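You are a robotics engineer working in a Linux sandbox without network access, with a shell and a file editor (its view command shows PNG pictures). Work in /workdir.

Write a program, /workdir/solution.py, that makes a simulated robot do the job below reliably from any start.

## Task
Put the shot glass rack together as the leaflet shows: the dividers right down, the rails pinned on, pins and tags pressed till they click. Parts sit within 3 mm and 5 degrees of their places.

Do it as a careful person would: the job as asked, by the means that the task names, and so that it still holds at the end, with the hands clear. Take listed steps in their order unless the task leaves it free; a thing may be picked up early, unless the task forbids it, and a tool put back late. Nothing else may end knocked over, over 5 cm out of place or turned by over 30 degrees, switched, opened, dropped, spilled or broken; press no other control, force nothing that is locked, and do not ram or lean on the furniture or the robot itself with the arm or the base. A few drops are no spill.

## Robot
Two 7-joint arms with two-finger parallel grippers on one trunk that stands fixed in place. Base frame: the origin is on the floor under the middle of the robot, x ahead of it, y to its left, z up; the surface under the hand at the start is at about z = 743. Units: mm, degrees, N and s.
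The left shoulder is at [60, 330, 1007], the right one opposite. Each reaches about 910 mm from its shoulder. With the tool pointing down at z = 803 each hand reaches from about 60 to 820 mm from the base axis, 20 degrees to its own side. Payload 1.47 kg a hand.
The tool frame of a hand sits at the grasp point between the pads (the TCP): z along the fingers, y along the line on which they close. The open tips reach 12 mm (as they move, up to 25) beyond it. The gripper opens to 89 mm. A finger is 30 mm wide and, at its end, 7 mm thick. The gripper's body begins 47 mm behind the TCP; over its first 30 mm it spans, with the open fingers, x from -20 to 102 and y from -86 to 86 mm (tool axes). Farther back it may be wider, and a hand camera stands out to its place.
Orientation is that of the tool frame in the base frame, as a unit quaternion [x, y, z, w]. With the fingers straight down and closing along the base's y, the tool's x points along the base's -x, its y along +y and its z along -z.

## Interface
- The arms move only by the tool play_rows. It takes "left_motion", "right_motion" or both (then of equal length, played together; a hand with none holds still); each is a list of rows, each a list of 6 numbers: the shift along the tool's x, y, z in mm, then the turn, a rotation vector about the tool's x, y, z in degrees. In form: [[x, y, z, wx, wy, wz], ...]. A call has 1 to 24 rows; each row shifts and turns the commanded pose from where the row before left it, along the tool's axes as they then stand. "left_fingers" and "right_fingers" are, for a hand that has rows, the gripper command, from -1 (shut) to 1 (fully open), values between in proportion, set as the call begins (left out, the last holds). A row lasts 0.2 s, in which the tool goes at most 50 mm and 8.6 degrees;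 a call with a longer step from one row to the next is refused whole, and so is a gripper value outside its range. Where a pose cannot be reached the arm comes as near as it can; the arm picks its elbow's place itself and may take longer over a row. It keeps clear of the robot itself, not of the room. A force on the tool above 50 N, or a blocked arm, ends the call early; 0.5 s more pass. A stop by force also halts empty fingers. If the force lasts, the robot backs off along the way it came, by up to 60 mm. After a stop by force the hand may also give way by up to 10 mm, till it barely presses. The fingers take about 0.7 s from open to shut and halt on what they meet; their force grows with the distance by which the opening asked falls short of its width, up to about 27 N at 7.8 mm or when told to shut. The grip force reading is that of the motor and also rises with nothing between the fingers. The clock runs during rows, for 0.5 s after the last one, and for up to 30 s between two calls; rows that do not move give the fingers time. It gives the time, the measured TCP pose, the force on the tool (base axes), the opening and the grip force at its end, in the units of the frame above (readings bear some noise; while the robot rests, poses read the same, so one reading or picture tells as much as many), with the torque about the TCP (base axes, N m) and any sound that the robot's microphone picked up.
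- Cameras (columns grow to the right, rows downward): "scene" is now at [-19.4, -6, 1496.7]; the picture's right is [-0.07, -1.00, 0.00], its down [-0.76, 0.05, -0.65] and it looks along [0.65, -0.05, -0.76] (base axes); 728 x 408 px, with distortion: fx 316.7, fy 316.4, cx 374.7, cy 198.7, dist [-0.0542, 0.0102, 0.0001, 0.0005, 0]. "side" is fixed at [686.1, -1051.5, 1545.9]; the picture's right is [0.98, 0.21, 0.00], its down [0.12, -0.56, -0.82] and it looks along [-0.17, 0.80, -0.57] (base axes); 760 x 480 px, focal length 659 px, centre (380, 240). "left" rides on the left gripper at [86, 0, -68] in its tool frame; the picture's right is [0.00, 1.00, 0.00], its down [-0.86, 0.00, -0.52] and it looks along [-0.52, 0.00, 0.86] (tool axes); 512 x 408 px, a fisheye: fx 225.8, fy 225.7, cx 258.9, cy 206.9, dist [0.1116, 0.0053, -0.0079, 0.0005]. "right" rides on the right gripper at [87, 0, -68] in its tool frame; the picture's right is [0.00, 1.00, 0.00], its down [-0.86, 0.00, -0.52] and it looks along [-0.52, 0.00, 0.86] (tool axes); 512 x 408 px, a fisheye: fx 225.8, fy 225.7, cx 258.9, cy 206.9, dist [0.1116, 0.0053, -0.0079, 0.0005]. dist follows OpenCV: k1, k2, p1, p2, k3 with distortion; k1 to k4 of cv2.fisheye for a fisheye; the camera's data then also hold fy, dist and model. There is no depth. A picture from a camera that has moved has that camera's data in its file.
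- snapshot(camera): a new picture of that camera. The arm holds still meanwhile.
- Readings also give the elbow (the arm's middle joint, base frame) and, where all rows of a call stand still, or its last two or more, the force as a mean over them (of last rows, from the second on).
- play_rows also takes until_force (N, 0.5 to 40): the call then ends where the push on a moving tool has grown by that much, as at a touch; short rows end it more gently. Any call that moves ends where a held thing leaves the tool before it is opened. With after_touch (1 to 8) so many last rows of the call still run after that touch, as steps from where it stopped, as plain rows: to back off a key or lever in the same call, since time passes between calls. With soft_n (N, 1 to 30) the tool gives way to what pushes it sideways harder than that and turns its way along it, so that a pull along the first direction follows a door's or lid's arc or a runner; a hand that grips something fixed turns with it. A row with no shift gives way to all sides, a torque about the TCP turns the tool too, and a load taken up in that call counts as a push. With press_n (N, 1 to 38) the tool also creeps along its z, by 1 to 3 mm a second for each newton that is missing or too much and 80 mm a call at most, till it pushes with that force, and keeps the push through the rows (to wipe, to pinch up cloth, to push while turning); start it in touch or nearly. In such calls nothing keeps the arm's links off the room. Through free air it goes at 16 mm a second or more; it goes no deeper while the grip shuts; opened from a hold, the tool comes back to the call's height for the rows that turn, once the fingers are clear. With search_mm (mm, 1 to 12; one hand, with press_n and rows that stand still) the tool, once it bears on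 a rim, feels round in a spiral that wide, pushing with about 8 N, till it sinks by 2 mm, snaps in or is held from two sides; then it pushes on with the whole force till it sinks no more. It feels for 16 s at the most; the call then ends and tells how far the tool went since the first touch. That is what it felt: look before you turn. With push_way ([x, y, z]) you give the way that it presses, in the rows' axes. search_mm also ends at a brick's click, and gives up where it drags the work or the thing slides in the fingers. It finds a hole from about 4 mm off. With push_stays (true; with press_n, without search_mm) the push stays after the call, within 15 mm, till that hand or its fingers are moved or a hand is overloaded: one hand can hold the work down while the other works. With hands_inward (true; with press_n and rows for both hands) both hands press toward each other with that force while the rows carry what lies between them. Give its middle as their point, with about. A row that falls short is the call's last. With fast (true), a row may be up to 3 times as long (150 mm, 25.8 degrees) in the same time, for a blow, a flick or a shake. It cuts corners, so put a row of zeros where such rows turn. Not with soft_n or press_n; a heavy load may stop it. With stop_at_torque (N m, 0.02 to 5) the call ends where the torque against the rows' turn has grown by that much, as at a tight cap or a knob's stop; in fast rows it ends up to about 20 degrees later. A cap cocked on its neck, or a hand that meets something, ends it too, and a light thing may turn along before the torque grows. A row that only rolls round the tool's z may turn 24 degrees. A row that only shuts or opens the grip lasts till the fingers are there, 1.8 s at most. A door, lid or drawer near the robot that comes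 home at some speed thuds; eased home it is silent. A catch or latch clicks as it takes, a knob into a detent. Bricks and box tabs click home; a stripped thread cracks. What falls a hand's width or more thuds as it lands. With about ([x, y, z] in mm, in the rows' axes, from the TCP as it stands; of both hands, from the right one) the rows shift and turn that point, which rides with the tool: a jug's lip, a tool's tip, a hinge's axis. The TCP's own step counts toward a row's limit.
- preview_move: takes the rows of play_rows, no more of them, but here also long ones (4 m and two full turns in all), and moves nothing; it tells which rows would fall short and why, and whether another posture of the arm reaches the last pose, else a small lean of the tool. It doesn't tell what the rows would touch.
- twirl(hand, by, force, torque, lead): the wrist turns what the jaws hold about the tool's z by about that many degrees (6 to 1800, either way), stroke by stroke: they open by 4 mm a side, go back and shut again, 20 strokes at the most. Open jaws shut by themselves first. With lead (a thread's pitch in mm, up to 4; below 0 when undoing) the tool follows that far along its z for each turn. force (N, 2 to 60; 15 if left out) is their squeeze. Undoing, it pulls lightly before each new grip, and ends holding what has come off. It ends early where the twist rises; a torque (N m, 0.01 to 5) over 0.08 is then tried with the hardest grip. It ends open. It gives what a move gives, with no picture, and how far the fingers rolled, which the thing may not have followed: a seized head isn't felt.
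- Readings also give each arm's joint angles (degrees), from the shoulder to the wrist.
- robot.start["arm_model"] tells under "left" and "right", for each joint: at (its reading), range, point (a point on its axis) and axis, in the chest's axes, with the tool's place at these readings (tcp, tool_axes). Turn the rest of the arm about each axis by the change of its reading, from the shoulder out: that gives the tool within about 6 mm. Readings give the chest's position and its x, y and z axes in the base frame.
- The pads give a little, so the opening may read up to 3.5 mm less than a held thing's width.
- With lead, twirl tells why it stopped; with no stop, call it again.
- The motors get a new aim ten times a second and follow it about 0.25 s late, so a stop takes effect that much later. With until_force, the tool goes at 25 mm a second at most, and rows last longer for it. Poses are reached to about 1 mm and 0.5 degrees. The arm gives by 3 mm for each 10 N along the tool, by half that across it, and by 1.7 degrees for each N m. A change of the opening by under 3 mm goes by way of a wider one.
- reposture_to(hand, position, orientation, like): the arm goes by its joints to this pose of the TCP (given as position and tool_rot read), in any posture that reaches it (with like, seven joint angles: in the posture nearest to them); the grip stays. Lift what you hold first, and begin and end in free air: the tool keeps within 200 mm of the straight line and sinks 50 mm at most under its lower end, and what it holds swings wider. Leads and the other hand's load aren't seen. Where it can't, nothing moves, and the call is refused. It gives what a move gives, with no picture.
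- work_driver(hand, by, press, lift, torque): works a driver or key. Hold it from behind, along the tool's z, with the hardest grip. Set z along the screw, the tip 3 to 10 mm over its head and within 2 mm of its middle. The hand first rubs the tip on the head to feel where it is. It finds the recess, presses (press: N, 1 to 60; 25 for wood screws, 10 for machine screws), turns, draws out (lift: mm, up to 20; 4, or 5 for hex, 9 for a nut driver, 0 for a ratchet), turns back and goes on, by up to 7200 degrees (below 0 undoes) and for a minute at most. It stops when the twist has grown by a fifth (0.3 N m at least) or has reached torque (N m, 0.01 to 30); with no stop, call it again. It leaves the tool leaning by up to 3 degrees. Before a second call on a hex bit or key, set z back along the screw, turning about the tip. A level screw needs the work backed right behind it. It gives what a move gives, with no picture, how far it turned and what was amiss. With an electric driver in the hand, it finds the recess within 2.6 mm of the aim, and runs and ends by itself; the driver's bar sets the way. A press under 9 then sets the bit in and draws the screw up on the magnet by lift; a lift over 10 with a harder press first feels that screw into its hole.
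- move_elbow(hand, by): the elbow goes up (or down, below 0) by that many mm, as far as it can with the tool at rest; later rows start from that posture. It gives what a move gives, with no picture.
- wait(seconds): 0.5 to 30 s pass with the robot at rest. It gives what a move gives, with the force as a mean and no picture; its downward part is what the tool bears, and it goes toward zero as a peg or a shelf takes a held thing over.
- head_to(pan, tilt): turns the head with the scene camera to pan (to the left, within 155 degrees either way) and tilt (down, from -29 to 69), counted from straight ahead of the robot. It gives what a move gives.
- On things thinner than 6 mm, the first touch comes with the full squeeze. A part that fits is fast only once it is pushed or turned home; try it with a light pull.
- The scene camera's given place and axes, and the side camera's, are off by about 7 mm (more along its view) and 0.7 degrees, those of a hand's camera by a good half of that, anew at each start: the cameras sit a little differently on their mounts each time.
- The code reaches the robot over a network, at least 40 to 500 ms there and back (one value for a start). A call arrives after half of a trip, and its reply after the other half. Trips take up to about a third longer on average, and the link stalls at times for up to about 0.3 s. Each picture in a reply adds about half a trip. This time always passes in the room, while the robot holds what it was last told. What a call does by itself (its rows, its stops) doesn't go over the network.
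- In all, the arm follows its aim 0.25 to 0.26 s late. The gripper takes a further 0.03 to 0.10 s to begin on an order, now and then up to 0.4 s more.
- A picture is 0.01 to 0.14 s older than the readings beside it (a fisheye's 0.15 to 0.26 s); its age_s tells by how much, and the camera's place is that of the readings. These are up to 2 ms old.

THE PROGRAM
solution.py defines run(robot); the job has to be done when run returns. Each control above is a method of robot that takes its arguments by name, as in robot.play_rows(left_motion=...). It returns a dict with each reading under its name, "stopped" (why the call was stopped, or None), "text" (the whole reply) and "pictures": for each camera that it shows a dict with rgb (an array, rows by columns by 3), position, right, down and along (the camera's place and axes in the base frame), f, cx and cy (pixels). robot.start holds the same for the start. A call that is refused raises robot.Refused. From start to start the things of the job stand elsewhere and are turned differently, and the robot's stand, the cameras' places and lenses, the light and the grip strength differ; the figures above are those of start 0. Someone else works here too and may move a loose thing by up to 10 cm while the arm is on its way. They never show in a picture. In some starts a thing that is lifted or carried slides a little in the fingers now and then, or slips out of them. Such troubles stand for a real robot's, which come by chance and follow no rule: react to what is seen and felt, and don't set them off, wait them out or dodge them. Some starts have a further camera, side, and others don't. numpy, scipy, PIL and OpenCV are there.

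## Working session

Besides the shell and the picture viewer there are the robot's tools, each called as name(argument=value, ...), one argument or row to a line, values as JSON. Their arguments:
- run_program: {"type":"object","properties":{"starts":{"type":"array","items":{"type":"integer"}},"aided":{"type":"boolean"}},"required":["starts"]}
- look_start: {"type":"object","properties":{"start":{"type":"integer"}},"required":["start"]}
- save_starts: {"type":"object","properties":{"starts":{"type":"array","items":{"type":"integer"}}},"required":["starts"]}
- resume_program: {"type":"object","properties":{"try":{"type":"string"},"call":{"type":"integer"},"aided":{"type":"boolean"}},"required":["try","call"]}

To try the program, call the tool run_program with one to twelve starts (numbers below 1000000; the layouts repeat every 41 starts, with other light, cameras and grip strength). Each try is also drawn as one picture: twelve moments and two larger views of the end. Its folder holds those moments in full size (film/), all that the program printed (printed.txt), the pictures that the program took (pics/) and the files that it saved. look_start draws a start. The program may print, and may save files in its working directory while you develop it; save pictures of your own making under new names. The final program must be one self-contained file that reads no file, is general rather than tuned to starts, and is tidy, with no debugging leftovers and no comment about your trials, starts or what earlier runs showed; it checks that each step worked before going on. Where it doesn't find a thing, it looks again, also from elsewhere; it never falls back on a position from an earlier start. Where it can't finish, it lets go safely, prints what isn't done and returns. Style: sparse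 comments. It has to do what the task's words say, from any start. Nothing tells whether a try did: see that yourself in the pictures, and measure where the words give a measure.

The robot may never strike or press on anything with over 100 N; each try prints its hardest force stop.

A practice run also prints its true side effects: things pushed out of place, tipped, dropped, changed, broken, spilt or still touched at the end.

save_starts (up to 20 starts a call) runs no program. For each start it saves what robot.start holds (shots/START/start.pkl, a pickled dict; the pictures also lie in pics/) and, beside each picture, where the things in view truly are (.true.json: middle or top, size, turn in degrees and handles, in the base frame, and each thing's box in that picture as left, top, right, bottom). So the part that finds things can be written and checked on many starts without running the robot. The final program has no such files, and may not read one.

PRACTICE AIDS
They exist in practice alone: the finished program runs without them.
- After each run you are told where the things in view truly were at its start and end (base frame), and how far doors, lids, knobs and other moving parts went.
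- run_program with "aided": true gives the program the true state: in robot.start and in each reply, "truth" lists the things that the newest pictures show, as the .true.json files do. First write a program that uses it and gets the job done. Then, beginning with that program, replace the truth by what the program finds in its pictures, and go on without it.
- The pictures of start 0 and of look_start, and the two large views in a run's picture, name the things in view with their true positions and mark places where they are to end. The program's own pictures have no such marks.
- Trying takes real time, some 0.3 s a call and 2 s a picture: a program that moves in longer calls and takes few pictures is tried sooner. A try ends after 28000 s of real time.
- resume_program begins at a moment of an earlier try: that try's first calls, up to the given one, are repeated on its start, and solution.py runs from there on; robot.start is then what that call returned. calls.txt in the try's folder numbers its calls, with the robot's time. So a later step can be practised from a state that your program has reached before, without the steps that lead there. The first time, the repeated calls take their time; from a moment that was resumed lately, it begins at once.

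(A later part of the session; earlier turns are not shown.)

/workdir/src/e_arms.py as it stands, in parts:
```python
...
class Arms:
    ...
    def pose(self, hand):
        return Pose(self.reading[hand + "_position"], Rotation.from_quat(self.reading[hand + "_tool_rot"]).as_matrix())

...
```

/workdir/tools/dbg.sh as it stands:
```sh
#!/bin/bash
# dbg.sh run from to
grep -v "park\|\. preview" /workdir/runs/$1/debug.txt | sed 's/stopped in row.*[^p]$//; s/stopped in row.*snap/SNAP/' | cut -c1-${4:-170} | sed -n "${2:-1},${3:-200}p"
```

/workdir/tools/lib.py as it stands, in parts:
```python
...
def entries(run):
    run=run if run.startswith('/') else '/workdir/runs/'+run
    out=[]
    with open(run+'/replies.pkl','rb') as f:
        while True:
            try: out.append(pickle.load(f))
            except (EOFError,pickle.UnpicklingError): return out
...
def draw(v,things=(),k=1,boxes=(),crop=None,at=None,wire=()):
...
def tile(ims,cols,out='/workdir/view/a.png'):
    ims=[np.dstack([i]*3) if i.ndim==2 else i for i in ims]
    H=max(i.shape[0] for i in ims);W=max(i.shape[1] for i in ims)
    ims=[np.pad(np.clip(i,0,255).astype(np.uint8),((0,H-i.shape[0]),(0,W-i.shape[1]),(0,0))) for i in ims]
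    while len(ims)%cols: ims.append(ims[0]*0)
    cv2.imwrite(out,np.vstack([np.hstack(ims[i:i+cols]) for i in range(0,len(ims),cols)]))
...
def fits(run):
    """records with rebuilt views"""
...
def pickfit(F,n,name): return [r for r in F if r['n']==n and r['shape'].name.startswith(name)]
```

run_program(
  starts=[0,1,7,11,13,15,18,20,24,25,35,37],
  aided=true,
)

```text
start 0: the program ran to its end; ended at 1070 s after 626 calls; force stops 0; side effects: none; picture: runs/012_start0/film.png
truly, at the start (base frame, mm): shot glass rack middle [608.0, 26.0, 773.0], turned -13.0 degrees; long divider middle [619.0, 195.0, 770.0], turned 0.0 degrees; long divider middle [619.0, 231.0, 770.0], turned 0.0 degrees; short divider middle [619.0, 267.0, 770.0], turned 0.0 degrees; short divider middle [619.0, 303.0, 770.0], turned 0.0 degrees; short divider middle [619.0, 339.0, 770.0], turned 0.0 degrees; top rail middle [621.0, -120.0, 749.0], turned -1.0 degrees; top rail middle [623.0, -176.0, 749.0], turned 7.0 degrees; push pin middle [441.0, -264.0, 749.0], turned 168.0 degrees; push pin middle [520.0, -343.0, 747.0], turned -89.0 degrees; push pin middle [637.0, -345.0, 747.0], turned -131.0 degrees; push pin middle [686.0, -273.0, 752.0], turned 178.0 degrees; rack tag middle [769.0, -269.0, 755.0], turned 130.0 degrees; rack tag middle [702.0, -332.0, 752.0], turned 92.0 degrees; wash jet middle [574.0, -450.0, 750.0], turned -90.0 degrees; wash jet middle [626.0, -450.0, 750.0], turned -90.0 degrees
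truly, at the end (base frame, mm): shot glass rack middle [362.0, -2.0, 770.0], turned -89.0 degrees; long divider middle [392.0, -2.0, 772.0], turned -89.0 degrees; long divider middle [332.0, -3.0, 772.0], turned -89.0 degrees; short divider middle [361.0, 58.0, 772.0], turned 2.0 degrees; short divider middle [364.0, -63.0, 772.0], turned 2.0 degrees; short divider middle [362.0, -2.0, 772.0], turned 1.0 degrees; top rail middle [278.0, -5.0, 806.0], turned 91.0 degrees; top rail middle [446.0, -1.0, 806.0], turned 91.0 degrees; push pin middle [449.0, -115.0, 806.0], turned 172.0 degrees; push pin middle [444.0, 114.0, 805.0], turned -168.0 degrees; push pin middle [280.0, -119.0, 806.0], turned 10.0 degrees; push pin middle [275.0, 110.0, 805.0], turned 166.0 degrees; rack tag middle [359.0, 120.0, 799.0], turned -89.0 degrees; rack tag middle [365.0, -124.0, 799.0], turned 91.0 degrees; wide wash arm middle [504.0, -535.0, 756.0], turned -90.0 degrees; wash jet middle [574.0, -450.0, 750.0], turned -90.0 degrees
Not finished: a step keeps failing. Not done: 2 x long divider.
END calls 626 pics 116 clock 1070 real 1499 cpu 150

start 1: the program ran to its end; ended at 855 s after 461 calls; force stops 0; side effects: none; picture: runs/012_start1/film.png
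truly, at the start (base frame, mm): shot glass rack middle [610.0, 115.0, 773.0], turned -99.0 degrees; long divider middle [619.0, 295.0, 770.0], turned 0.0 degrees; long divider middle [619.0, 331.0, 770.0], turned 0.0 degrees; short divider middle [619.0, 367.0, 770.0], turned 0.0 degrees; short divider middle [619.0, 403.0, 770.0], turned 0.0 degrees; short divider middle [619.0, 439.0, 770.0], turned 0.0 degrees; top rail middle [626.0, -60.0, 749.0], turned -2.0 degrees; top rail middle [628.0, -121.0, 749.0], turned -4.0 degrees; push pin middle [507.0, -192.0, 752.0], turned -80.0 degrees; push pin middle [593.0, -235.0, 749.0], turned 82.0 degrees; push pin middle [609.0, -165.0, 763.0], turned -90.0 degrees; push pin middle [648.0, -195.0, 752.0], turned -105.0 degrees; rack tag middle [793.0, -121.0, 752.0], turned 109.0 degrees; rack tag middle [671.0, -235.0, 752.0], turned -77.0 degrees; wash jet middle [574.0, -350.0, 750.0], turned -90.0 degrees; wash jet middle [626.0, -350.0, 750.0], turned -90.0 degrees
truly, at the end (base frame, mm): shot glass rack middle [362.0, -4.0, 770.0], turned -90.0 degrees; long divider middle [392.0, -4.0, 772.0], turned -90.0 degrees; long divider middle [332.0, -4.0, 772.0], turned -90.0 degrees; short divider middle [362.0, 56.0, 772.0], turned 0.0 degrees; short divider middle [362.0, -5.0, 772.0], turned 0.0 degrees; short divider middle [361.0, -65.0, 772.0], turned 0.0 degrees; top rail middle [446.0, -5.0, 806.0], turned 90.0 degrees; top rail middle [275.0, -4.0, 806.0], turned 91.0 degrees; push pin middle [507.0, -192.0, 752.0], turned -80.0 degrees; push pin middle [446.0, 110.0, 806.0], turned -1.0 degrees; push pin middle [446.0, -119.0, 806.0], turned -60.0 degrees; push pin middle [277.0, -119.0, 806.0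], turned -11.0 degrees; rack tag middle [793.0, -121.0, 752.0], turned 109.0 degrees; rack tag middle [671.0, -235.0, 752.0], turned -77.0 degrees; wide wash arm middle [504.0, -435.0, 756.0], turned -90.0 degrees; wash jet middle [574.0, -405.0, 750.0], turned -90.0 degrees
Trying again: there is no way to grasp the pin.
Trying again: there is no way to grasp the pin.
Trying again: there is no way to grasp the pin.
Trying again: there is no way to grasp the pin.
Trying again: there is no way to grasp the pin.
Trying again: there is no way to grasp the pin.
Trying again: there is no way to grasp the pin.
Trying again: there is no way to grasp the pin.
Trying again: there is no way to grasp the pin.
Trying again: there is no way to grasp the pin.
Trying again: there is no way to grasp the pin.
Trying again: there is no way to grasp the pin.
Not finished: a step keeps failing. Not done: 1 x pin, 2 x tag.
END calls 461 pics 95 clock 855 real 1265 cpu 182

start 7: the program ran to its end; ended at 1434 s after 806 calls; force stops 0; side effects: none; picture: runs/012_start7/film.png
truly, at the start (base frame, mm): shot glass rack middle [619.0, 117.0, 773.0], turned -73.0 degrees; long divider middle [619.0, 295.0, 770.0], turned 0.0 degrees; long divider middle [619.0, 331.0, 770.0], turned 0.0 degrees; short divider middle [619.0, 367.0, 770.0], turned 0.0 degrees; short divider middle [662.0, 402.0, 771.0], turned 8.0 degrees; short divider middle [619.0, 439.0, 770.0], turned 0.0 degrees; top rail middle [619.0, -55.0, 749.0], turned 0.0 degrees; top rail middle [621.0, -125.0, 749.0], turned -1.0 degrees; push pin middle [498.0, -240.0, 749.0], turned 134.0 degrees; push pin middle [534.0, -241.0, 749.0], turned -4.0 degrees; push pin middle [577.0, -190.0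, 752.0], turned -78.0 degrees; push pin middle [658.0, -251.0, 749.0], turned 179.0 degrees; rack tag middle [753.0, -190.0, 755.0], turned -98.0 degrees; rack tag middle [768.0, -250.0, 745.0], turned 85.0 degrees
truly, at the end (base frame, mm): shot glass rack middle [362.0, -5.0, 770.0], turned -89.0 degrees; long divider middle [392.0, -5.0, 772.0], turned -89.0 degrees; long divider middle [332.0, -5.0, 772.0], turned -89.0 degrees; short divider middle [361.0, 55.0, 772.0], turned 1.0 degrees; short divider middle [362.0, -65.0, 772.0], turned 1.0 degrees; short divider middle [362.0, -5.0, 772.0], turned 1.0 degrees; top rail middle [447.0, -4.0, 806.0], turned 91.0 degrees; top rail middle [278.0, -6.0, 806.0], turned 91.0 degrees; push pin middle [445.0, 111.0, 806.0], turned 80.0 degrees; push pin middle [279.0, -121.0, 806.0], turned -153.0 degrees; push pin middle [276.0, 108.0, 806.0], turned -15.0 degrees; push pin middle [448.0, -118.0, 806.0], turned -179.0 degrees; rack tag middle [752.0, -191.0, 755.0], turned -99.0 degrees; rack tag middle [768.0, -250.0, 745.0], turned 85.0 degrees; wide wash arm middle [504.0, -435.0, 756.0], turned -90.0 degrees; wash jet middle [574.0, -405.0, 750.0], turned -90.0 degrees
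Trying again: the grasp missed the rail.
Trying again: the grasp missed the tag.
Trying again: the grasp missed the tag.
Trying again: the grasp missed the tag.
Trying again: the grasp missed the tag.
Trying again: the grasp missed the tag.
Trying again: the grasp missed the tag.
Trying again: the grasp missed the tag.
Trying again: the grasp missed the tag.
Trying again: the grasp missed the tag.
Trying again: the grasp missed the tag.
Trying again: the grasp missed the tag.
Trying again: the grasp missed the tag.
Not finished: a step keeps failing. Not done: 2 x tag.
END calls 806 pics 159 clock 1434 real 1846 cpu 172

start 11: the program ran to its end; ended at 388 s after 158 calls; force stops 0; side effects: none; picture: runs/012_start11/film.png
truly, at the start (base frame, mm): shot glass rack middle [601.0, -63.0, 773.0], turned 6.0 degrees; long divider middle [608.0, 62.0, 767.0], turned -3.0 degrees; long divider middle [619.0, 131.0, 770.0], turned 0.0 degrees; short divider middle [619.0, 167.0, 770.0], turned 0.0 degrees; short divider middle [619.0, 203.0, 770.0], turned 0.0 degrees; short divider middle [630.0, 239.0, 770.0], turned 0.0 degrees; top rail middle [615.0, -256.0, 749.0], turned -5.0 degrees; top rail middle [609.0, -304.0, 749.0], turned 0.0 degrees; push pin middle [507.0, -453.0, 747.0], turned 111.0 degrees; push pin middle [550.0, -393.0, 750.0], turned -86.0 degrees; push pin middle [656.0, -410.0, 752.0], turned 75.0 degrees; push pin middle [655.0, -345.0, 763.0], turned 37.0 degrees; rack tag middle [831.0, -422.0, 752.0], turned 31.0 degrees; rack tag middle [707.0, -452.0, 752.0], turned 96.0 degrees; wash jet middle [574.0, -550.0, 750.0], turned -90.0 degrees; wash jet middle [626.0, -550.0, 750.0], turned -90.0 degrees
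truly, at the end (base frame, mm): shot glass rack middle [602.0, -66.0, 773.0], turned 6.0 degrees; long divider middle [608.0, 61.0, 767.0], turned -3.0 degrees; long divider middle [619.0, 131.0, 770.0], turned 0.0 degrees; short divider middle [619.0, 167.0, 770.0], turned 0.0 degrees; short divider middle [619.0, 203.0, 770.0], turned 0.0 degrees; short divider middle [630.0, 239.0, 770.0], turned 0.0 degrees; top rail middle [615.0, -256.0, 749.0], turned -5.0 degrees; top rail middle [609.0, -304.0, 749.0], turned 0.0 degrees; push pin middle [507.0, -453.0, 747.0], turned 111.0 degrees; push pin middle [550.0, -393.0, 750.0], turned -86.0 degrees; push pin middle [656.0, -410.0, 752.0], turned 75.0 degrees; push pin middle [655.0, -345.0, 763.0], turned 37.0 degrees; rack tag middle [831.0, -422.0, 752.0], turned 31.0 degrees; rack tag middle [707.0, -452.0, 752.0], turned 96.0 degrees; drip dish middle [419.0, 515.0, 751.0], turned -90.0 degrees; barrel seal middle [429.0, 600.0, 753.0], turned -90.0 degrees
Trying again: the grasp missed the long divider.
Trying again: the grasp missed the long divider.
Trying again: the grasp missed the long divider.
Trying again: the grasp missed the long divider.
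Trying again: the left hand finds no way to where it is needed.
Not finished: a step keeps failing. Not done: 2 x long divider, 3 x short divider, 2 x rail, 4 x pin, 2 x tag.
END calls 158 pics 37 clock 388 real 676 cpu 179

start 13: the program ran to its end; ended at 1440 s after 675 calls; force stops 0; side effects: none; picture: runs/012_start13/film.png
truly, at the start (base frame, mm): shot glass rack middle [696.0, -29.0, 773.0], turned 97.0 degrees; long divider middle [669.0, 145.0, 770.0], turned 0.0 degrees; long divider middle [669.0, 181.0, 770.0], turned 0.0 degrees; short divider middle [669.0, 217.0, 770.0], turned 0.0 degrees; short divider middle [668.0, 253.0, 770.0], turned 0.0 degrees; short divider middle [661.0, 289.0, 770.0], turned 0.0 degrees; top rail middle [681.0, -195.0, 749.0], turned 3.0 degrees; top rail middle [684.0, -245.0, 749.0], turned -1.0 degrees; push pin middle [579.0, -341.0, 752.0], turned 90.0 degrees; push pin middle [637.0, -353.0, 752.0], turned 110.0 degrees; push pin middle [646.0, -395.0, 749.0], turned -63.0 degrees; push pin middle [753.0, -357.0, 750.0], turned -74.0 degrees; rack tag middle [827.0, -298.0, 755.0], turned 56.0 degrees; rack tag middle [878.0, -382.0, 752.0], turned 175.0 degrees
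truly, at the end (base frame, mm): shot glass rack middle [411.0, -4.0, 770.0], turned 90.0 degrees; long divider middle [441.0, -4.0, 772.0], turned -90.0 degrees; long divider middle [381.0, -3.0, 772.0], turned -90.0 degrees; short divider middle [411.0, 56.0, 772.0], turned 0.0 degrees; short divider middle [411.0, -63.0, 772.0], turned 0.0 degrees; short divider middle [411.0, -3.0, 772.0], turned 0.0 degrees; top rail middle [326.0, -4.0, 806.0], turned 90.0 degrees; top rail middle [495.0, -4.0, 806.0], turned 90.0 degrees; push pin middle [326.0, 111.0, 806.0], turned -168.0 degrees; push pin middle [495.0, -118.0, 806.0], turned -78.0 degrees; push pin middle [326.0, -118.0, 806.0], turned 31.0 degrees; push pin middle [495.0, 111.0, 806.0], turned 154.0 degrees; rack tag middle [410.0, -126.0, 799.0], turned 90.0 degrees; rack tag middle [411.0, 118.0, 799.0], turned 91.0 degrees; drip dish middle [469.0, 565.0, 751.0], turned -90.0 degrees; wide wash arm middle [554.0, -585.0, 756.0], turned -90.0 degrees
Trying again: the pin slipped from the right hand.
Trying again: the pin slipped from the right hand.
Not finished: a step keeps failing. Not done: 2 x long divider.
END calls 675 pics 124 clock 1440 real 1773 cpu 164

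start 15: the program ran to its end; ended at 1092 s after 569 calls; force stops 0; side effects: none; picture: runs/012_start15/film.png
truly, at the start (base frame, mm): shot glass rack middle [663.0, -11.0, 773.0], turned -176.0 degrees; long divider middle [669.0, 145.0, 770.0], turned 0.0 degrees; long divider middle [669.0, 181.0, 770.0], turned 0.0 degrees; short divider middle [669.0, 217.0, 770.0], turned 0.0 degrees; short divider middle [669.0, 253.0, 770.0], turned 0.0 degrees; short divider middle [669.0, 289.0, 770.0], turned 0.0 degrees; top rail middle [682.0, -213.0, 749.0], turned 1.0 degrees; top rail middle [672.0, -284.0, 749.0], turned -4.0 degrees; push pin middle [561.0, -345.0, 752.0], turned 82.0 degrees; push pin middle [594.0, -366.0, 750.0], turned -52.0 degrees; push pin middle [652.0, -372.0, 752.0], turned -94.0 degrees; push pin middle [758.0, -356.0, 752.0], turned -90.0 degrees; rack tag middle [863.0, -312.0, 752.0], turned -98.0 degrees; rack tag middle [807.0, -343.0, 755.0], turned 28.0 degrees; drip dish middle [469.0, 565.0, 751.0], turned -90.0 degrees; barrel seal middle [479.0, 650.0, 753.0], turned -90.0 degrees
truly, at the end (base frame, mm): shot glass rack middle [410.0, -4.0, 770.0], turned -89.0 degrees; long divider middle [440.0, -4.0, 772.0], turned 91.0 degrees; long divider middle [380.0, -5.0, 772.0], turned -89.0 degrees; short divider middle [409.0, 55.0, 772.0], turned 1.0 degrees; short divider middle [411.0, -65.0, 772.0], turned 1.0 degrees; short divider middle [410.0, -5.0, 772.0], turned 1.0 degrees; top rail middle [494.0, -3.0, 806.0], turned 91.0 degrees; top rail middle [670.0, -289.0, 749.0], turned -2.0 degrees; push pin middle [561.0, -345.0, 752.0], turned 82.0 degrees; push pin middle [594.0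, -366.0, 750.0], turned -52.0 degrees; push pin middle [652.0, -372.0, 752.0], turned -94.0 degrees; push pin middle [758.0, -356.0, 752.0], turned -90.0 degrees; rack tag middle [863.0, -312.0, 752.0], turned -98.0 degrees; rack tag middle [807.0, -343.0, 755.0], turned 28.0 degrees; drip dish middle [469.0, 565.0, 751.0], turned -90.0 degrees; wide wash arm middle [554.0, -585.0, 756.0], turned -90.0 degrees
Trying again: the long divider is not where it was seen.
Trying again: the grasp missed the rail.
Trying again: the grasp missed the rail.
Trying again: the grasp missed the rail.
Trying again: the grasp missed the rail.
Trying again: the grasp missed the rail.
Trying again: the grasp missed the rail.
Trying again: the grasp missed the rail.
Trying again: the grasp missed the rail.
Trying again: the grasp missed the rail.
Trying again: the grasp missed the rail.
Trying again: the grasp missed the rail.
Trying again: the grasp missed the rail.
Not finished: a step keeps failing. Not done: 1 x rail, 4 x pin, 2 x tag.
END calls 569 pics 119 clock 1092 real 1334 cpu 141

start 18: the program ran to its end; ended at 1120 s after 567 calls; force stops 0; side effects: none; picture: runs/012_start18/film.png
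truly, at the start (base frame, mm): shot glass rack middle [691.0, 130.0, 773.0], turned 100.0 degrees; long divider middle [669.0, 295.0, 770.0], turned 0.0 degrees; long divider middle [669.0, 331.0, 770.0], turned 0.0 degrees; short divider middle [669.0, 367.0, 770.0], turned 0.0 degrees; short divider middle [669.0, 403.0, 770.0], turned 0.0 degrees; short divider middle [669.0, 439.0, 770.0], turned 0.0 degrees; top rail middle [654.0, -39.0, 749.0], turned -2.0 degrees; top rail middle [665.0, -82.0, 749.0], turned -1.0 degrees; push pin middle [511.0, -199.0, 749.0], turned 160.0 degrees; push pin middle [658.0, -250.0, 749.0], turned 68.0 degrees; push pin middle [659.0, -165.0, 763.0], turned -90.0 degrees; push pin middle [572.0, -139.0, 752.0], turned 110.0 degrees; rack tag middle [837.0, -201.0, 752.0], turned 10.0 degrees; rack tag middle [849.0, -313.0, 752.0], turned -160.0 degrees; wash jet middle [624.0, -350.0, 750.0], turned -90.0 degrees; drip dish middle [469.0, 715.0, 751.0], turned -90.0 degrees
truly, at the end (base frame, mm): shot glass rack middle [409.0, -1.0, 770.0], turned 90.0 degrees; long divider middle [439.0, -1.0, 772.0], turned -90.0 degrees; long divider middle [379.0, -2.0, 772.0], turned -90.0 degrees; short divider middle [409.0, -1.0, 772.0], turned 0.0 degrees; short divider middle [409.0, -61.0, 772.0], turned 0.0 degrees; short divider middle [409.0, 59.0, 772.0], turned 0.0 degrees; top rail middle [324.0, -1.0, 806.0], turned 90.0 degrees; top rail middle [493.0, -1.0, 806.0], turned 90.0 degrees; push pin middle [325.0, -116.0, 806.0], turned 13.0 degrees; push pin middle [493.0, 114.0, 806.0], turned 8.0 degrees; push pin middle [494.0, -115.0, 806.0], turned 1.0 degrees; push pin middle [324.0, 113.0, 806.0], turned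 -169.0 degrees; rack tag middle [410.0, -123.0, 799.0], turned 91.0 degrees; rack tag middle [408.0, 121.0, 799.0], turned -89.0 degrees; wide wash arm middle [554.0, -435.0, 756.0], turned -90.0 degrees; wash jet middle [624.0, -405.0, 750.0], turned -90.0 degrees
The rack is together.
END calls 567 pics 106 clock 1120 real 1447 cpu 146

start 20: the program ran to its end; ended at 1173 s after 587 calls; force stops 0; side effects: none; picture: runs/012_start20/film.png
truly, at the start (base frame, mm): shot glass rack middle [629.0, 63.0, 773.0], turned -98.0 degrees; long divider middle [628.0, 245.0, 770.0], turned 0.0 degrees; long divider middle [619.0, 281.0, 770.0], turned 0.0 degrees; short divider middle [619.0, 317.0, 770.0], turned 0.0 degrees; short divider middle [619.0, 353.0, 770.0], turned 0.0 degrees; short divider middle [619.0, 389.0, 770.0], turned 0.0 degrees; top rail middle [632.0, -112.0, 749.0], turned 0.0 degrees; top rail middle [619.0, -157.0, 749.0], turned 0.0 degrees; push pin middle [437.0, -73.0, 747.0], turned -134.0 degrees; push pin middle [580.0, -234.0, 763.0], turned 5.0 degrees; push pin middle [627.0, -278.0, 749.0], turned 16.0 degrees; push pin middle [705.0, -318.0, 752.0], turned 95.0 degrees; rack tag middle [772.0, -177.0, 755.0], turned 95.0 degrees; rack tag middle [679.0, -238.0, 755.0], turned 119.0 degrees; wash jet middle [574.0, -400.0, 750.0], turned -90.0 degrees; wash jet middle [626.0, -400.0, 750.0], turned -90.0 degrees
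truly, at the end (base frame, mm): shot glass rack middle [362.0, 3.0, 770.0], turned -89.0 degrees; long divider middle [392.0, 3.0, 772.0], turned -89.0 degrees; long divider middle [332.0, 2.0, 772.0], turned -89.0 degrees; short divider middle [364.0, -58.0, 772.0], turned 1.0 degrees; short divider middle [362.0, 3.0, 772.0], turned 1.0 degrees; short divider middle [361.0, 63.0, 772.0], turned 1.0 degrees; top rail middle [278.0, 1.0, 806.0], turned 91.0 degrees; top rail middle [447.0, 4.0, 806.0], turned 91.0 degrees; push pin middle [275.0, 116.0, 806.0], turned 100.0 degrees; push pin middle [449.0, -110.0, 806.0], turned 96.0 degrees; push pin middle [444.0, 119.0, 806.0], turned -178.0 degrees; push pin middle [280.0, -113.0, 806.0], turned 6.0 degrees; rack tag middle [365.0, -119.0, 799.0], turned 91.0 degrees; rack tag middle [360.0, 125.0, 799.0], turned -90.0 degrees; wide wash arm middle [504.0, -485.0, 756.0], turned -90.0 degrees; wash jet middle [574.0, -455.0, 750.0], turned -90.0 degrees
Not finished: a step keeps failing. Not done: 2 x long divider.
END calls 587 pics 114 clock 1173 real 1614 cpu 207

start 24: the program ran to its end; ended at 1458 s after 708 calls; force stops 0; side effects: none; picture: runs/012_start24/film.png
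truly, at the start (base frame, mm): shot glass rack middle [573.0, 61.0, 773.0], turned 177.0 degrees; long divider middle [618.0, 179.0, 770.0], turned 0.0 degrees; long divider middle [619.0, 231.0, 770.0], turned 0.0 degrees; short divider middle [619.0, 267.0, 770.0], turned 0.0 degrees; short divider middle [619.0, 303.0, 770.0], turned 0.0 degrees; short divider middle [619.0, 339.0, 770.0], turned 0.0 degrees; top rail middle [530.0, -105.0, 749.0], turned 14.0 degrees; top rail middle [607.0, -185.0, 749.0], turned 4.0 degrees; push pin middle [455.0, -324.0, 749.0], turned -37.0 degrees; push pin middle [491.0, -232.0, 750.0], turned -174.0 degrees; push pin middle [621.0, -325.0, 752.0], turned 130.0 degrees; push pin middle [629.0, -213.0, 750.0], turned 177.0 degrees; rack tag middle [724.0, -255.0, 759.0], turned -90.0 degrees; rack tag middle [679.0, -323.0, 755.0], turned 123.0 degrees; wash jet middle [574.0, -450.0, 750.0], turned -90.0 degrees; wash jet middle [626.0, -450.0, 750.0], turned -90.0 degrees
truly, at the end (base frame, mm): shot glass rack middle [361.0, 50.0, 770.0], turned 91.0 degrees; long divider middle [391.0, 50.0, 772.0], turned -89.0 degrees; long divider middle [331.0, 49.0, 772.0], turned -89.0 degrees; short divider middle [359.0, 110.0, 772.0], turned 1.0 degrees; short divider middle [362.0, -10.0, 772.0], turned 1.0 degrees; short divider middle [361.0, 50.0, 772.0], turned 1.0 degrees; top rail middle [445.0, 52.0, 806.0], turned 91.0 degrees; top rail middle [277.0, 47.0, 806.0], turned 91.0 degrees; push pin middle [448.0, -63.0, 806.0], turned 177.0 degrees; push pin middle [274.0, 162.0, 806.0], turned 14.0 degrees; push pin middle [443.0, 166.0, 806.0], turned 92.0 degrees; push pin middle [279.0, -67.0, 806.0], turned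 64.0 degrees; rack tag middle [358.0, 172.0, 799.0], turned -88.0 degrees; rack tag middle [364.0, -72.0, 799.0], turned 91.0 degrees; wide wash arm middle [504.0, -535.0, 756.0], turned -90.0 degrees; wash jet middle [574.0, -450.0, 750.0], turned -90.0 degrees
Not finished: a step keeps failing. Not done: 2 x long divider.
END calls 708 pics 146 clock 1458 real 2053 cpu 315

start 25: the program ran to its end; ended at 1165 s after 680 calls; force stops 0; side effects: none; picture: runs/012_start25/film.png
truly, at the start (base frame, mm): shot glass rack middle [694.0, 8.0, 773.0], turned 165.0 degrees; long divider middle [708.0, 169.0, 770.0], turned 0.0 degrees; long divider middle [711.0, 231.0, 770.0], turned 0.0 degrees; short divider middle [719.0, 267.0, 770.0], turned 0.0 degrees; short divider middle [719.0, 303.0, 770.0], turned 0.0 degrees; short divider middle [719.0, 339.0, 770.0], turned 0.0 degrees; top rail middle [728.0, -150.0, 749.0], turned 1.0 degrees; top rail middle [731.0, -205.0, 749.0], turned 5.0 degrees; push pin middle [579.0, -312.0, 752.0], turned 155.0 degrees; push pin middle [656.0, -376.0, 752.0], turned -41.0 degrees; push pin middle [713.0, -343.0, 749.0], turned -105.0 degrees; push pin middle [768.0, -326.0, 752.0], turned 117.0 degrees; rack tag middle [802.0, -298.0, 759.0], turned -86.0 degrees; rack tag middle [860.0, -349.0, 752.0], turned -138.0 degrees; drip dish middle [519.0, 615.0, 751.0], turned -90.0 degrees; barrel seal middle [529.0, 700.0, 753.0], turned -90.0 degrees
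truly, at the end (base frame, mm): shot glass rack middle [468.0, -1.0, 770.0], turned 89.0 degrees; long divider middle [499.0, -2.0, 772.0], turned -91.0 degrees; long divider middle [439.0, -1.0, 772.0], turned -91.0 degrees; short divider middle [469.0, 59.0, 772.0], turned -1.0 degrees; short divider middle [468.0, -62.0, 772.0], turned -1.0 degrees; short divider middle [468.0, -1.0, 772.0], turned -1.0 degrees; top rail middle [383.0, 0.0, 806.0], turned 89.0 degrees; top rail middle [553.0, -2.0, 806.0], turned 89.0 degrees; push pin middle [551.0, -117.0, 806.0], turned 169.0 degrees; push pin middle [554.0, 112.0, 805.0], turned 106.0 degrees; push pin middle [382.0, -115.0, 806.0], turned 177.0 degrees; push pin middle [385.0, 114.0, 805.0], turned -153.0 degrees; rack tag middle [467.0, -123.0, 799.0], turned -91.0 degrees; rack tag middle [470.0, 121.0, 799.0], turned -91.0 degrees; drip dish middle [519.0, 615.0, 751.0], turned -90.0 degrees; wide wash arm middle [604.0, -535.0, 756.0], turned -90.0 degrees
Trying again: the long divider did not go in.
Trying again: the pin slipped from the right hand.
Not finished: a step keeps failing. Not done: 2 x long divider.
END calls 680 pics 122 clock 1166 real 1656 cpu 184

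start 35: the program ran to its end; ended at 1237 s after 607 calls; force stops 12, the hardest at 71 N; side effects: gr pin3 is still touched; long table is still touched; picture: runs/012_start35/film.png
truly, at the start (base frame, mm): shot glass rack middle [616.0, 49.0, 773.0], turned 90.0 degrees; long divider middle [619.0, 195.0, 770.0], turned 0.0 degrees; long divider middle [619.0, 231.0, 770.0], turned 0.0 degrees; short divider middle [619.0, 267.0, 770.0], turned 0.0 degrees; short divider middle [619.0, 303.0, 770.0], turned 0.0 degrees; short divider middle [619.0, 339.0, 770.0], turned 0.0 degrees; top rail middle [605.0, -110.0, 749.0], turned -4.0 degrees; top rail middle [627.0, -185.0, 749.0], turned 0.0 degrees; push pin middle [496.0, -353.0, 747.0], turned 73.0 degrees; push pin middle [645.0, -352.0, 747.0], turned -111.0 degrees; push pin middle [642.0, -208.0, 761.0], turned -57.0 degrees; push pin middle [751.0, -278.0, 752.0], turned 135.0 degrees; rack tag middle [826.0, -221.0, 752.0], turned 72.0 degrees; rack tag middle [797.0, -347.0, 752.0], turned 71.0 degrees; wash jet middle [574.0, -450.0, 750.0], turned -90.0 degrees; wash jet middle [626.0, -450.0, 750.0], turned -90.0 degrees
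truly, at the end (base frame, mm): shot glass rack middle [362.0, -5.0, 770.0], turned 90.0 degrees; long divider middle [392.0, -5.0, 772.0], turned 90.0 degrees; long divider middle [332.0, -5.0, 772.0], turned -90.0 degrees; short divider middle [362.0, 55.0, 772.0], turned 0.0 degrees; short divider middle [362.0, -5.0, 772.0], turned 0.0 degrees; short divider middle [361.0, -65.0, 772.0], turned 0.0 degrees; top rail middle [446.0, -5.0, 806.0], turned 90.0 degrees; top rail middle [277.0, -5.0, 806.0], turned 90.0 degrees; push pin middle [446.0, 110.0, 806.0], turned 12.0 degrees; push pin middle [446.0, -119.0, 806.0], turned -176.0 degrees; push pin middle [642.0, -208.0, 761.0], turned -57.0 degrees; push pin middle [758.0, -284.0, 752.0], turned 121.0 degrees; rack tag middle [826.0, -221.0, 752.0], turned 72.0 degrees; rack tag middle [797.0, -347.0, 752.0], turned 71.0 degrees; drive jet middle [678.0, -450.0, 750.0], turned -90.0 degrees; wash jet middle [626.0, -450.0, 750.0], turned -90.0 degrees
Trying again: the grasp missed the pin.
Trying again: the grasp missed the pin.
Trying again: the grasp missed the pin.
Trying again: the grasp missed the pin.
Trying again: the grasp missed the pin.
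Trying again: the grasp missed the pin.
Trying again: the grasp missed the pin.
Trying again: the grasp missed the pin.
Trying again: the right hand was stopped on its way: stopped in row 2 (right hand): the force on the tool passed its limit at 50 N (the readings are from after the stop); the commanded pose is now the measured one.
Trying again: the right hand was stopped on its way: stopped in row 2 (right hand): the force on the tool passed its limit at 54 N (the readings are from after the stop); the commanded pose is now the measured one.
Trying again: the right hand was stopped on its way: stopped in row 2 (right hand): the force on the tool passed its limit at 54 N (the readings are from after the stop); the commanded pose is now the measured one.
Trying again: the right hand was stopped on its way: stopped in row 2 (right hand): the force on the tool passed its limit at 51 N (the readings are from after the stop); the commanded pose is now the measured one.
Trying again: the right hand was stopped on its way: stopped in row 2 (right hand): the force on the tool passed its limit at 51 N (the readings are from after the stop); the commanded pose is now the measured one.
Trying again: the right hand was stopped on its way: stopped in row 2 (right hand): the force on the tool passed its limit at 56 N (the readings are from after the stop); the commanded pose is now the measured one.
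Trying again: the right hand was stopped on its way: stopped in row 2 (right hand): the force on the tool passed its limit at 54 N (the readings are from after the stop); the commanded pose is now the measured one.
Trying again: the right hand was stopped on its way: stopped in row 2 (right hand): the force on the tool passed its limit at 52 N (the readings are from after the stop); the commanded pose is now the measured one.
Trying again: the right hand was stopped on its way: stopped in row 2 (right hand): the force on the tool passed its limit at 71 N (the readings are from after the stop); the commanded pose is now the measured one.
Not finished: a step keeps failing. Not done: 2 x pin, 2 x tag.
END calls 607 pics 114 clock 1237 real 1472 cpu 133

start 37: the program ran to its end; ended at 1476 s after 809 calls; force stops 0; side effects: none; picture: runs/012_start37/film.png
truly, at the start (base frame, mm): shot glass rack middle [578.0, 53.0, 773.0], turned -10.0 degrees; long divider middle [635.0, 220.0, 770.0], turned 0.0 degrees; long divider middle [619.0, 281.0, 770.0], turned 0.0 degrees; short divider middle [619.0, 317.0, 770.0], turned 0.0 degrees; short divider middle [619.0, 353.0, 770.0], turned 0.0 degrees; short divider middle [619.0, 389.0, 770.0], turned 0.0 degrees; top rail middle [605.0, -108.0, 749.0], turned 0.0 degrees; top rail middle [626.0, -179.0, 749.0], turned 1.0 degrees; push pin middle [428.0, -269.0, 749.0], turned 58.0 degrees; push pin middle [522.0, -297.0, 748.0], turned 171.0 degrees; push pin middle [543.0, -313.0, 749.0], turned 174.0 degrees; push pin middle [639.0, -297.0, 747.0], turned -93.0 degrees; rack tag middle [731.0, -294.0, 752.0], turned -3.0 degrees; rack tag middle [693.0, -338.0, 755.0], turned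 -137.0 degrees; wash jet middle [574.0, -400.0, 750.0], turned -90.0 degrees; wash jet middle [626.0, -400.0, 750.0], turned -90.0 degrees
truly, at the end (base frame, mm): shot glass rack middle [360.0, -8.0, 770.0], turned -90.0 degrees; long divider middle [390.0, -8.0, 772.0], turned -90.0 degrees; long divider middle [330.0, -8.0, 772.0], turned -90.0 degrees; short divider middle [360.0, -69.0, 772.0], turned 0.0 degrees; short divider middle [359.0, -9.0, 772.0], turned 0.0 degrees; short divider middle [360.0, 51.0, 772.0], turned 0.0 degrees; top rail middle [444.0, -8.0, 806.0], turned 90.0 degrees; top rail middle [275.0, -8.0, 806.0], turned 90.0 degrees; push pin middle [444.0, -123.0, 806.0], turned 0.0 degrees; push pin middle [275.0, 106.0, 806.0], turned 180.0 degrees; push pin middle [275.0, -123.0, 806.0], turned 169.0 degrees; push pin middle [444.0, 106.0, 806.0], turned 168.0 degrees; rack tag middle [560.0, 100.0, 755.0], turned -119.0 degrees; rack tag middle [360.0, -130.0, 799.0], turned 90.0 degrees; wide wash arm middle [504.0, -485.0, 756.0], turned -90.0 degrees; wash jet middle [574.0, -455.0, 750.0], turned -90.0 degrees
Trying again: the grasp missed the rail.
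Trying again: the grasp missed the rail.
Trying again: the grasp missed the rail.
Trying again: the tag did not go in.
Trying again: the tag did not go in.
Trying again: the tag did not go in.
Trying again: the tag did not go in.
Trying again: the tag did not go in.
Trying again: the tag did not go in.
Trying again: the tag did not go in.
Trying again: the tag did not go in.
Trying again: the tag did not go in.
Trying again: the tag did not go in.
Trying again: the tag did not go in.
Trying again: the tag did not go in.
Not finished: a step keeps failing. Not done: 1 x tag.
END calls 809 pics 162 clock 1476 real 2121 cpu 131
```

```bash
cd /workdir; tools/dbg.sh 012_start35 1 900 175 | awk '/FILL 9/{f=1} f' | head -42; echo ...; tools/dbg.sh 012_start35 1 900 175 | grep -B22 -m1 "stopped on its way"
```

```text
[#495 p101 1028s] FILL 9 pin
[#495 p101 1028s]  choose pin [ 753.4 -279.4  752.7] right PASS w 8 gap 24 aside -3.5 lean 15 yaw 45 cost 10.4
[#498 p102 1035s]     recheck pin q0.97 [ 753.  -279.2  752.6] yaw 135.1 tilt 90.2 | err [ 1. -0.  1.] y135 t90 moved [-0.4  0.1 -0.1 -0.   0.   0.2] 0s
[#500 p102 1041s]     feel right True rest [ 0.2 -0.8 -0.1] F [0.3, 0.0, 0.7]
[#501 p102 1043s]     feel right True rest [-0.1 -0.3  0. ] F [0.8, -0.4, -0.3]
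[#502 p102 1045s]     feel right True rest [ 0.5  0.6 -2.5] F [-1.2, 1.8, 3.5]
[#518 p105 1077s]   search pin 2 2s
[#518 p105 1077s]       pin q0.96 [ 753.3 -279.3  752.7] yaw 134.5 tilt 90.5 | err [ 1. -0.  1.] y135 t90
[#518 p105 1077s]       pin q0.53 [ 643.  -208.3  762.8] yaw -0.0 tilt 179.6 | err [ 1. -0.  2.] y-57 t180
[#518 p105 1077s] PRINT Trying again: the grasp missed the pin.
[#518 p105 1077s] FILL 9 pin
[#518 p105 1077s]  choose pin [ 753.3 -279.3  752.7] right PASS w 8 gap 24 aside 3.5 lean 15 yaw -136 cost 10.5
[#523 p106 1091s]     recheck pin q0.98 [ 753.  -279.6  752.6] yaw 134.9 tilt 90.6 | err [ 1. -1.  1.] y135 t90 moved [-0.4 -0.3 -0.1 -0.1  0.1  0.4] 0s
[#525 p106 1096s]     feel right True rest [ 0.6 -0.6  0. ] F [-0.4, -0.1, -0.7]
[#526 p106 1099s]     feel right True rest [ 0.3  0.3 -0.2] F [0.2, -0.3, 0.6]
   . #527 right [738.5, -293.0, 771.3] F [-0.8, -0.4, 1.2] gap 24.2 
[#527 p106 1101s]     feel right False rest [ 0.9 -0.1 -2.5] F [-0.8, -0.4, 1.2]
[#542 p109 1127s]   search pin 2 2s
[#542 p109 1127s]       pin q0.97 [ 753.1 -279.4  753. ] yaw 134.6 tilt 91.5 | err [ 1. -0.  1.] y135 t90
[#542 p109 1127s]       pin q0.55 [ 643.  -208.4  762.8] yaw 0.0 tilt 179.6 | err [ 1. -0.  2.] y-57 t180
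[#542 p109 1127s] PRINT Trying again: the grasp missed the pin.
[#542 p109 1127s] FILL 9 pin
[#542 p109 1127s]  choose pin [ 753.1 -279.4  753. ] right PASS w 8 gap 24 aside 0 lean 0 yaw 45 cost 11.0
[#546 p110 1135s]     recheck pin q0.97 [ 753.3 -278.7  752.9] yaw 134.3 tilt 91.5 | err [1. 0. 1.] y135 t90 moved [ 0.2  0.6 -0.   0.  -0.  -0.4] 0s
[#549 p110 1142s]     feel right True rest [-0.2 -0.2  0.4] F [-0.2, 0.3, -0.2]
[#550 p110 1144s]     feel right True rest [-0.4 -0.5  0.9] F [0.2, 0.0, -0.4]
[#566 p113 1175s]   search pin 2 2s
[#566 p113 1175s]       pin q0.97 [ 756.  -281.3  753.4] yaw 122.2 tilt 90.5 | err [ 1. -0.  1.] y122 t90
[#566 p113 1175s]       pin q0.55 [ 643.  -208.4  763.1] yaw 0.0 tilt 179.7 | err [ 1. -0.  2.] y-57 t180
[#566 p113 1175s] PRINT Trying again: the grasp missed the pin.
[#566 p113 1175s] FILL 9 pin
[#566 p113 1175s]  choose pin [ 756.  -281.3  753.4] right PASS w 8 gap 24 aside 0 lean 0 yaw -148 cost 11.1
[#571 p114 1188s]     recheck pin q0.98 [ 756.5 -281.1  753.3] yaw 122.0 tilt 90.5 | err [ 2. -0.  1.] y122 t90 moved [ 0.6  0.2 -0.1  0.   0.  -0.2] 0s
[#573 p114 1193s]     feel right True rest [-0.7 -0.3  0.4] F [-0.1, 0.3, 0.4]
[#574 p114 1195s]     feel right True rest [ 0.3 -0.  -1. ] F [-0.1, -0.5, 1.2]
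   . #578 right [746.0, -291.6, 774.1] F [0.2, -1.1, -3.4] gap 9.3 
[#578 p114 1202s]  picked True gap 9.3
[#578 p114 1202s]  pass_on right
   . #581 right [745.2, -291.2, 774.5] F [5.2, -0.3, -2.5] gap 9.5 
[#581 p114 1205s] PRINT Trying again: the right hand was stopped on its way: 
[#581 p114 1205s] FILL 9 pin
[#581 p114 1205s]  pass_on right
...
[#542 p109 1127s]   search pin 2 2s
[#542 p109 1127s]       pin q0.97 [ 753.1 -279.4  753. ] yaw 134.6 tilt 91.5 | err [ 1. -0.  1.] y135 t90
[#542 p109 1127s]       pin q0.55 [ 643.  -208.4  762.8] yaw 0.0 tilt 179.6 | err [ 1. -0.  2.] y-57 t180
[#542 p109 1127s] PRINT Trying again: the grasp missed the pin.
[#542 p109 1127s] FILL 9 pin
[#542 p109 1127s]  choose pin [ 753.1 -279.4  753. ] right PASS w 8 gap 24 aside 0 lean 0 yaw 45 cost 11.0
[#546 p110 1135s]     recheck pin q0.97 [ 753.3 -278.7  752.9] yaw 134.3 tilt 91.5 | err [1. 0. 1.] y135 t90 moved [ 0.2  0.6 -0.   0.  -0.  -0.4] 0s
[#549 p110 1142s]     feel right True rest [-0.2 -0.2  0.4] F [-0.2, 0.3, -0.2]
[#550 p110 1144s]     feel right True rest [-0.4 -0.5  0.9] F [0.2, 0.0, -0.4]
[#566 p113 1175s]   search pin 2 2s
[#566 p113 1175s]       pin q0.97 [ 756.  -281.3  753.4] yaw 122.2 tilt 90.5 | err [ 1. -0.  1.] y122 t90
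[#566 p113 1175s]       pin q0.55 [ 643.  -208.4  763.1] yaw 0.0 tilt 179.7 | err [ 1. -0.  2.] y-57 t180
[#566 p113 1175s] PRINT Trying again: the grasp missed the pin.
[#566 p113 1175s] FILL 9 pin
[#566 p113 1175s]  choose pin [ 756.  -281.3  753.4] right PASS w 8 gap 24 aside 0 lean 0 yaw -148 cost 11.1
[#571 p114 1188s]     recheck pin q0.98 [ 756.5 -281.1  753.3] yaw 122.0 tilt 90.5 | err [ 2. -0.  1.] y122 t90 moved [ 0.6  0.2 -0.1  0.   0.  -0.2] 0s
[#573 p114 1193s]     feel right True rest [-0.7 -0.3  0.4] F [-0.1, 0.3, 0.4]
[#574 p114 1195s]     feel right True rest [ 0.3 -0.  -1. ] F [-0.1, -0.5, 1.2]
   . #578 right [746.0, -291.6, 774.1] F [0.2, -1.1, -3.4] gap 9.3 
[#578 p114 1202s]  picked True gap 9.3
[#578 p114 1202s]  pass_on right
   . #581 right [745.2, -291.2, 774.5] F [5.2, -0.3, -2.5] gap 9.5 
[#581 p114 1205s] PRINT Trying again: the right hand was stopped on its way: 
```

```bash
cd /workdir && cat > tools/calls.py <<'E'
exec(open('/workdir/tools/lib.py').read())
run,a,b=sys.argv[1],int(sys.argv[2]),int(sys.argv[3]); n=0
for name,args,d in entries(run)[1:]:
    n+='refused' not in d
    if a<=n<=b and 'left_position' in d:
        h='left' if 'left_motion' in args or args.get('hand')=='left' else 'right'
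        rows=np.array(args.get(h+'_motion',[[0]*6]))
        print(n,name[:4],h[0],len(rows),rows.sum(0)[:3],{k[-7:]:(round(v,2) if isinstance(v,float) else v) for k,v in args.items() if 'motion' not in k},'->',d[h+'_position'],'F',d[h+'_ft_force'],'g',d[h+'_finger_gap'],d[h+'_gripper_force'],(d['stopped'] or '')[:60],d.get('heard') or '')
E
python3 tools/calls.py 012_start35 499 506;python3 tools/calls.py 012_start35 572 582; cat > /tmp/v.py <<'E'
exec(open('/workdir/tools/lib.py').read())
F=fits('012_start35'); ims=[]
for n in (498,571):
    r=pickfit(F,n,'pin')[0]
    ims.append(draw(r['views'][0],r['result'],k=3,wire=[b for b in r['boxes'] if np.linalg.norm(b.pose.p-r['thing'].pose.p)<60],crop=330))
r=pickfit(F,566,'pin')[0]
for v in r['views']: ims.append(draw(v,r['result'][:1],k=4,wire=[b for b in r['boxes'] if np.linalg.norm(b.pose.p-r['result'][0].pose.p)<60],crop=330))
tile(ims,3)
E
python3 /tmp/v.py
```

```text
499 play r 5 [-4.4  0.3 28.5] {} -> [737.3, -296.0, 798.7] F [0.0, -0.1, -0.1] g 24.5 0.1  
500 play r 12 [ 0.5  0.7 25.3] {'l_force': 4} -> [740.9, -290.4, 774.2] F [0.3, 0.0, 0.7] g 24.5 0.1  
501 play r 7 [ 3.9 -0.7 -0.1] {'l_force': 3} -> [738.8, -293.3, 773.2] F [0.8, -0.4, -0.3] g 24.5 0.0  
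502 play r 5 [ 0.2 -0.1  4.5] {'l_force': 4} -> [739.0, -293.3, 771.3] F [-1.2, 1.8, 3.5] g 24.5 0.0  
503 play r 3 [0. 0. 0.] {'fingers': -1.0} -> [739.2, -291.9, 771.2] F [-2.3, 2.5, 3.9] g 15.5 28.0  
504 play r 3 [0. 0. 0.] {'fingers': -1.0} -> [739.2, -291.9, 771.2] F [-2.1, 1.6, 4.4] g 15.5 27.8  
505 play r 3 [0. 0. 0.] {'fingers': -0.46} -> [739.3, -291.9, 771.3] F [-0.1, -0.1, 0.6] g 24.0 0.1  
506 play r 6 [ -0.  -0. -55.] {} -> [728.6, -303.0, 822.2] F [0.3, 0.4, 0.5] g 24.0 0.0  
572 play r 5 [-0.5  2.5 28.3] {} -> [744.9, -288.3, 799.2] F [-0.3, 0.3, -0.6] g 23.5 0.0  
573 play r 10 [ 0.1  0.1 21.6] {'l_force': 4} -> [745.7, -288.0, 777.2] F [-0.1, 0.3, 0.4] g 23.5 0.2  
574 play r 5 [-0.7 -0.1  4.6] {'l_force': 4} -> [744.7, -288.3, 773.6] F [-0.1, -0.5, 1.2] g 23.5 0.0  
575 play r 3 [0. 0. 0.] {'fingers': -1.0} -> [746.3, -291.4, 773.3] F [5.7, -3.2, -0.5] g 9.3 27.8  
576 play r 3 [0. 0. 0.] {'fingers': -1.0} -> [746.3, -291.4, 773.3] F [6.4, -1.6, 0.3] g 9.3 28.1  
577 play r 6 [  0.2   0.1 -30. ] {} -> [746.3, -291.4, 773.3] F [30.5, -1.7, -31.7] g 9.3 28.1  
578 play r 5 [  0.   0. -35.] {} -> [746.0, -291.6, 774.1] F [0.2, -1.1, -3.4] g 9.3 27.0 stopped in row 3 (right hand): the force on the tool passed  
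579 move r 1 [0 0 0] {'hand': 'right', 'by': 200} -> [746.1, -291.5, 774.2] F [4.2, 0.6, -0.3] g 9.3 27.8  
581 play r 12 [ 111.9 -317.1    1. ] {} -> [745.2, -291.2, 774.5] F [5.2, -0.3, -2.5] g 9.5 27.2 stopped in row 2 (right hand): the force on the tool passed  
582 move r 1 [0 0 0] {'hand': 'right', 'by': 200} -> [745.3, -291.2, 774.6] F [5.0, 1.9, -0.7] g 9.5 27.5  
```

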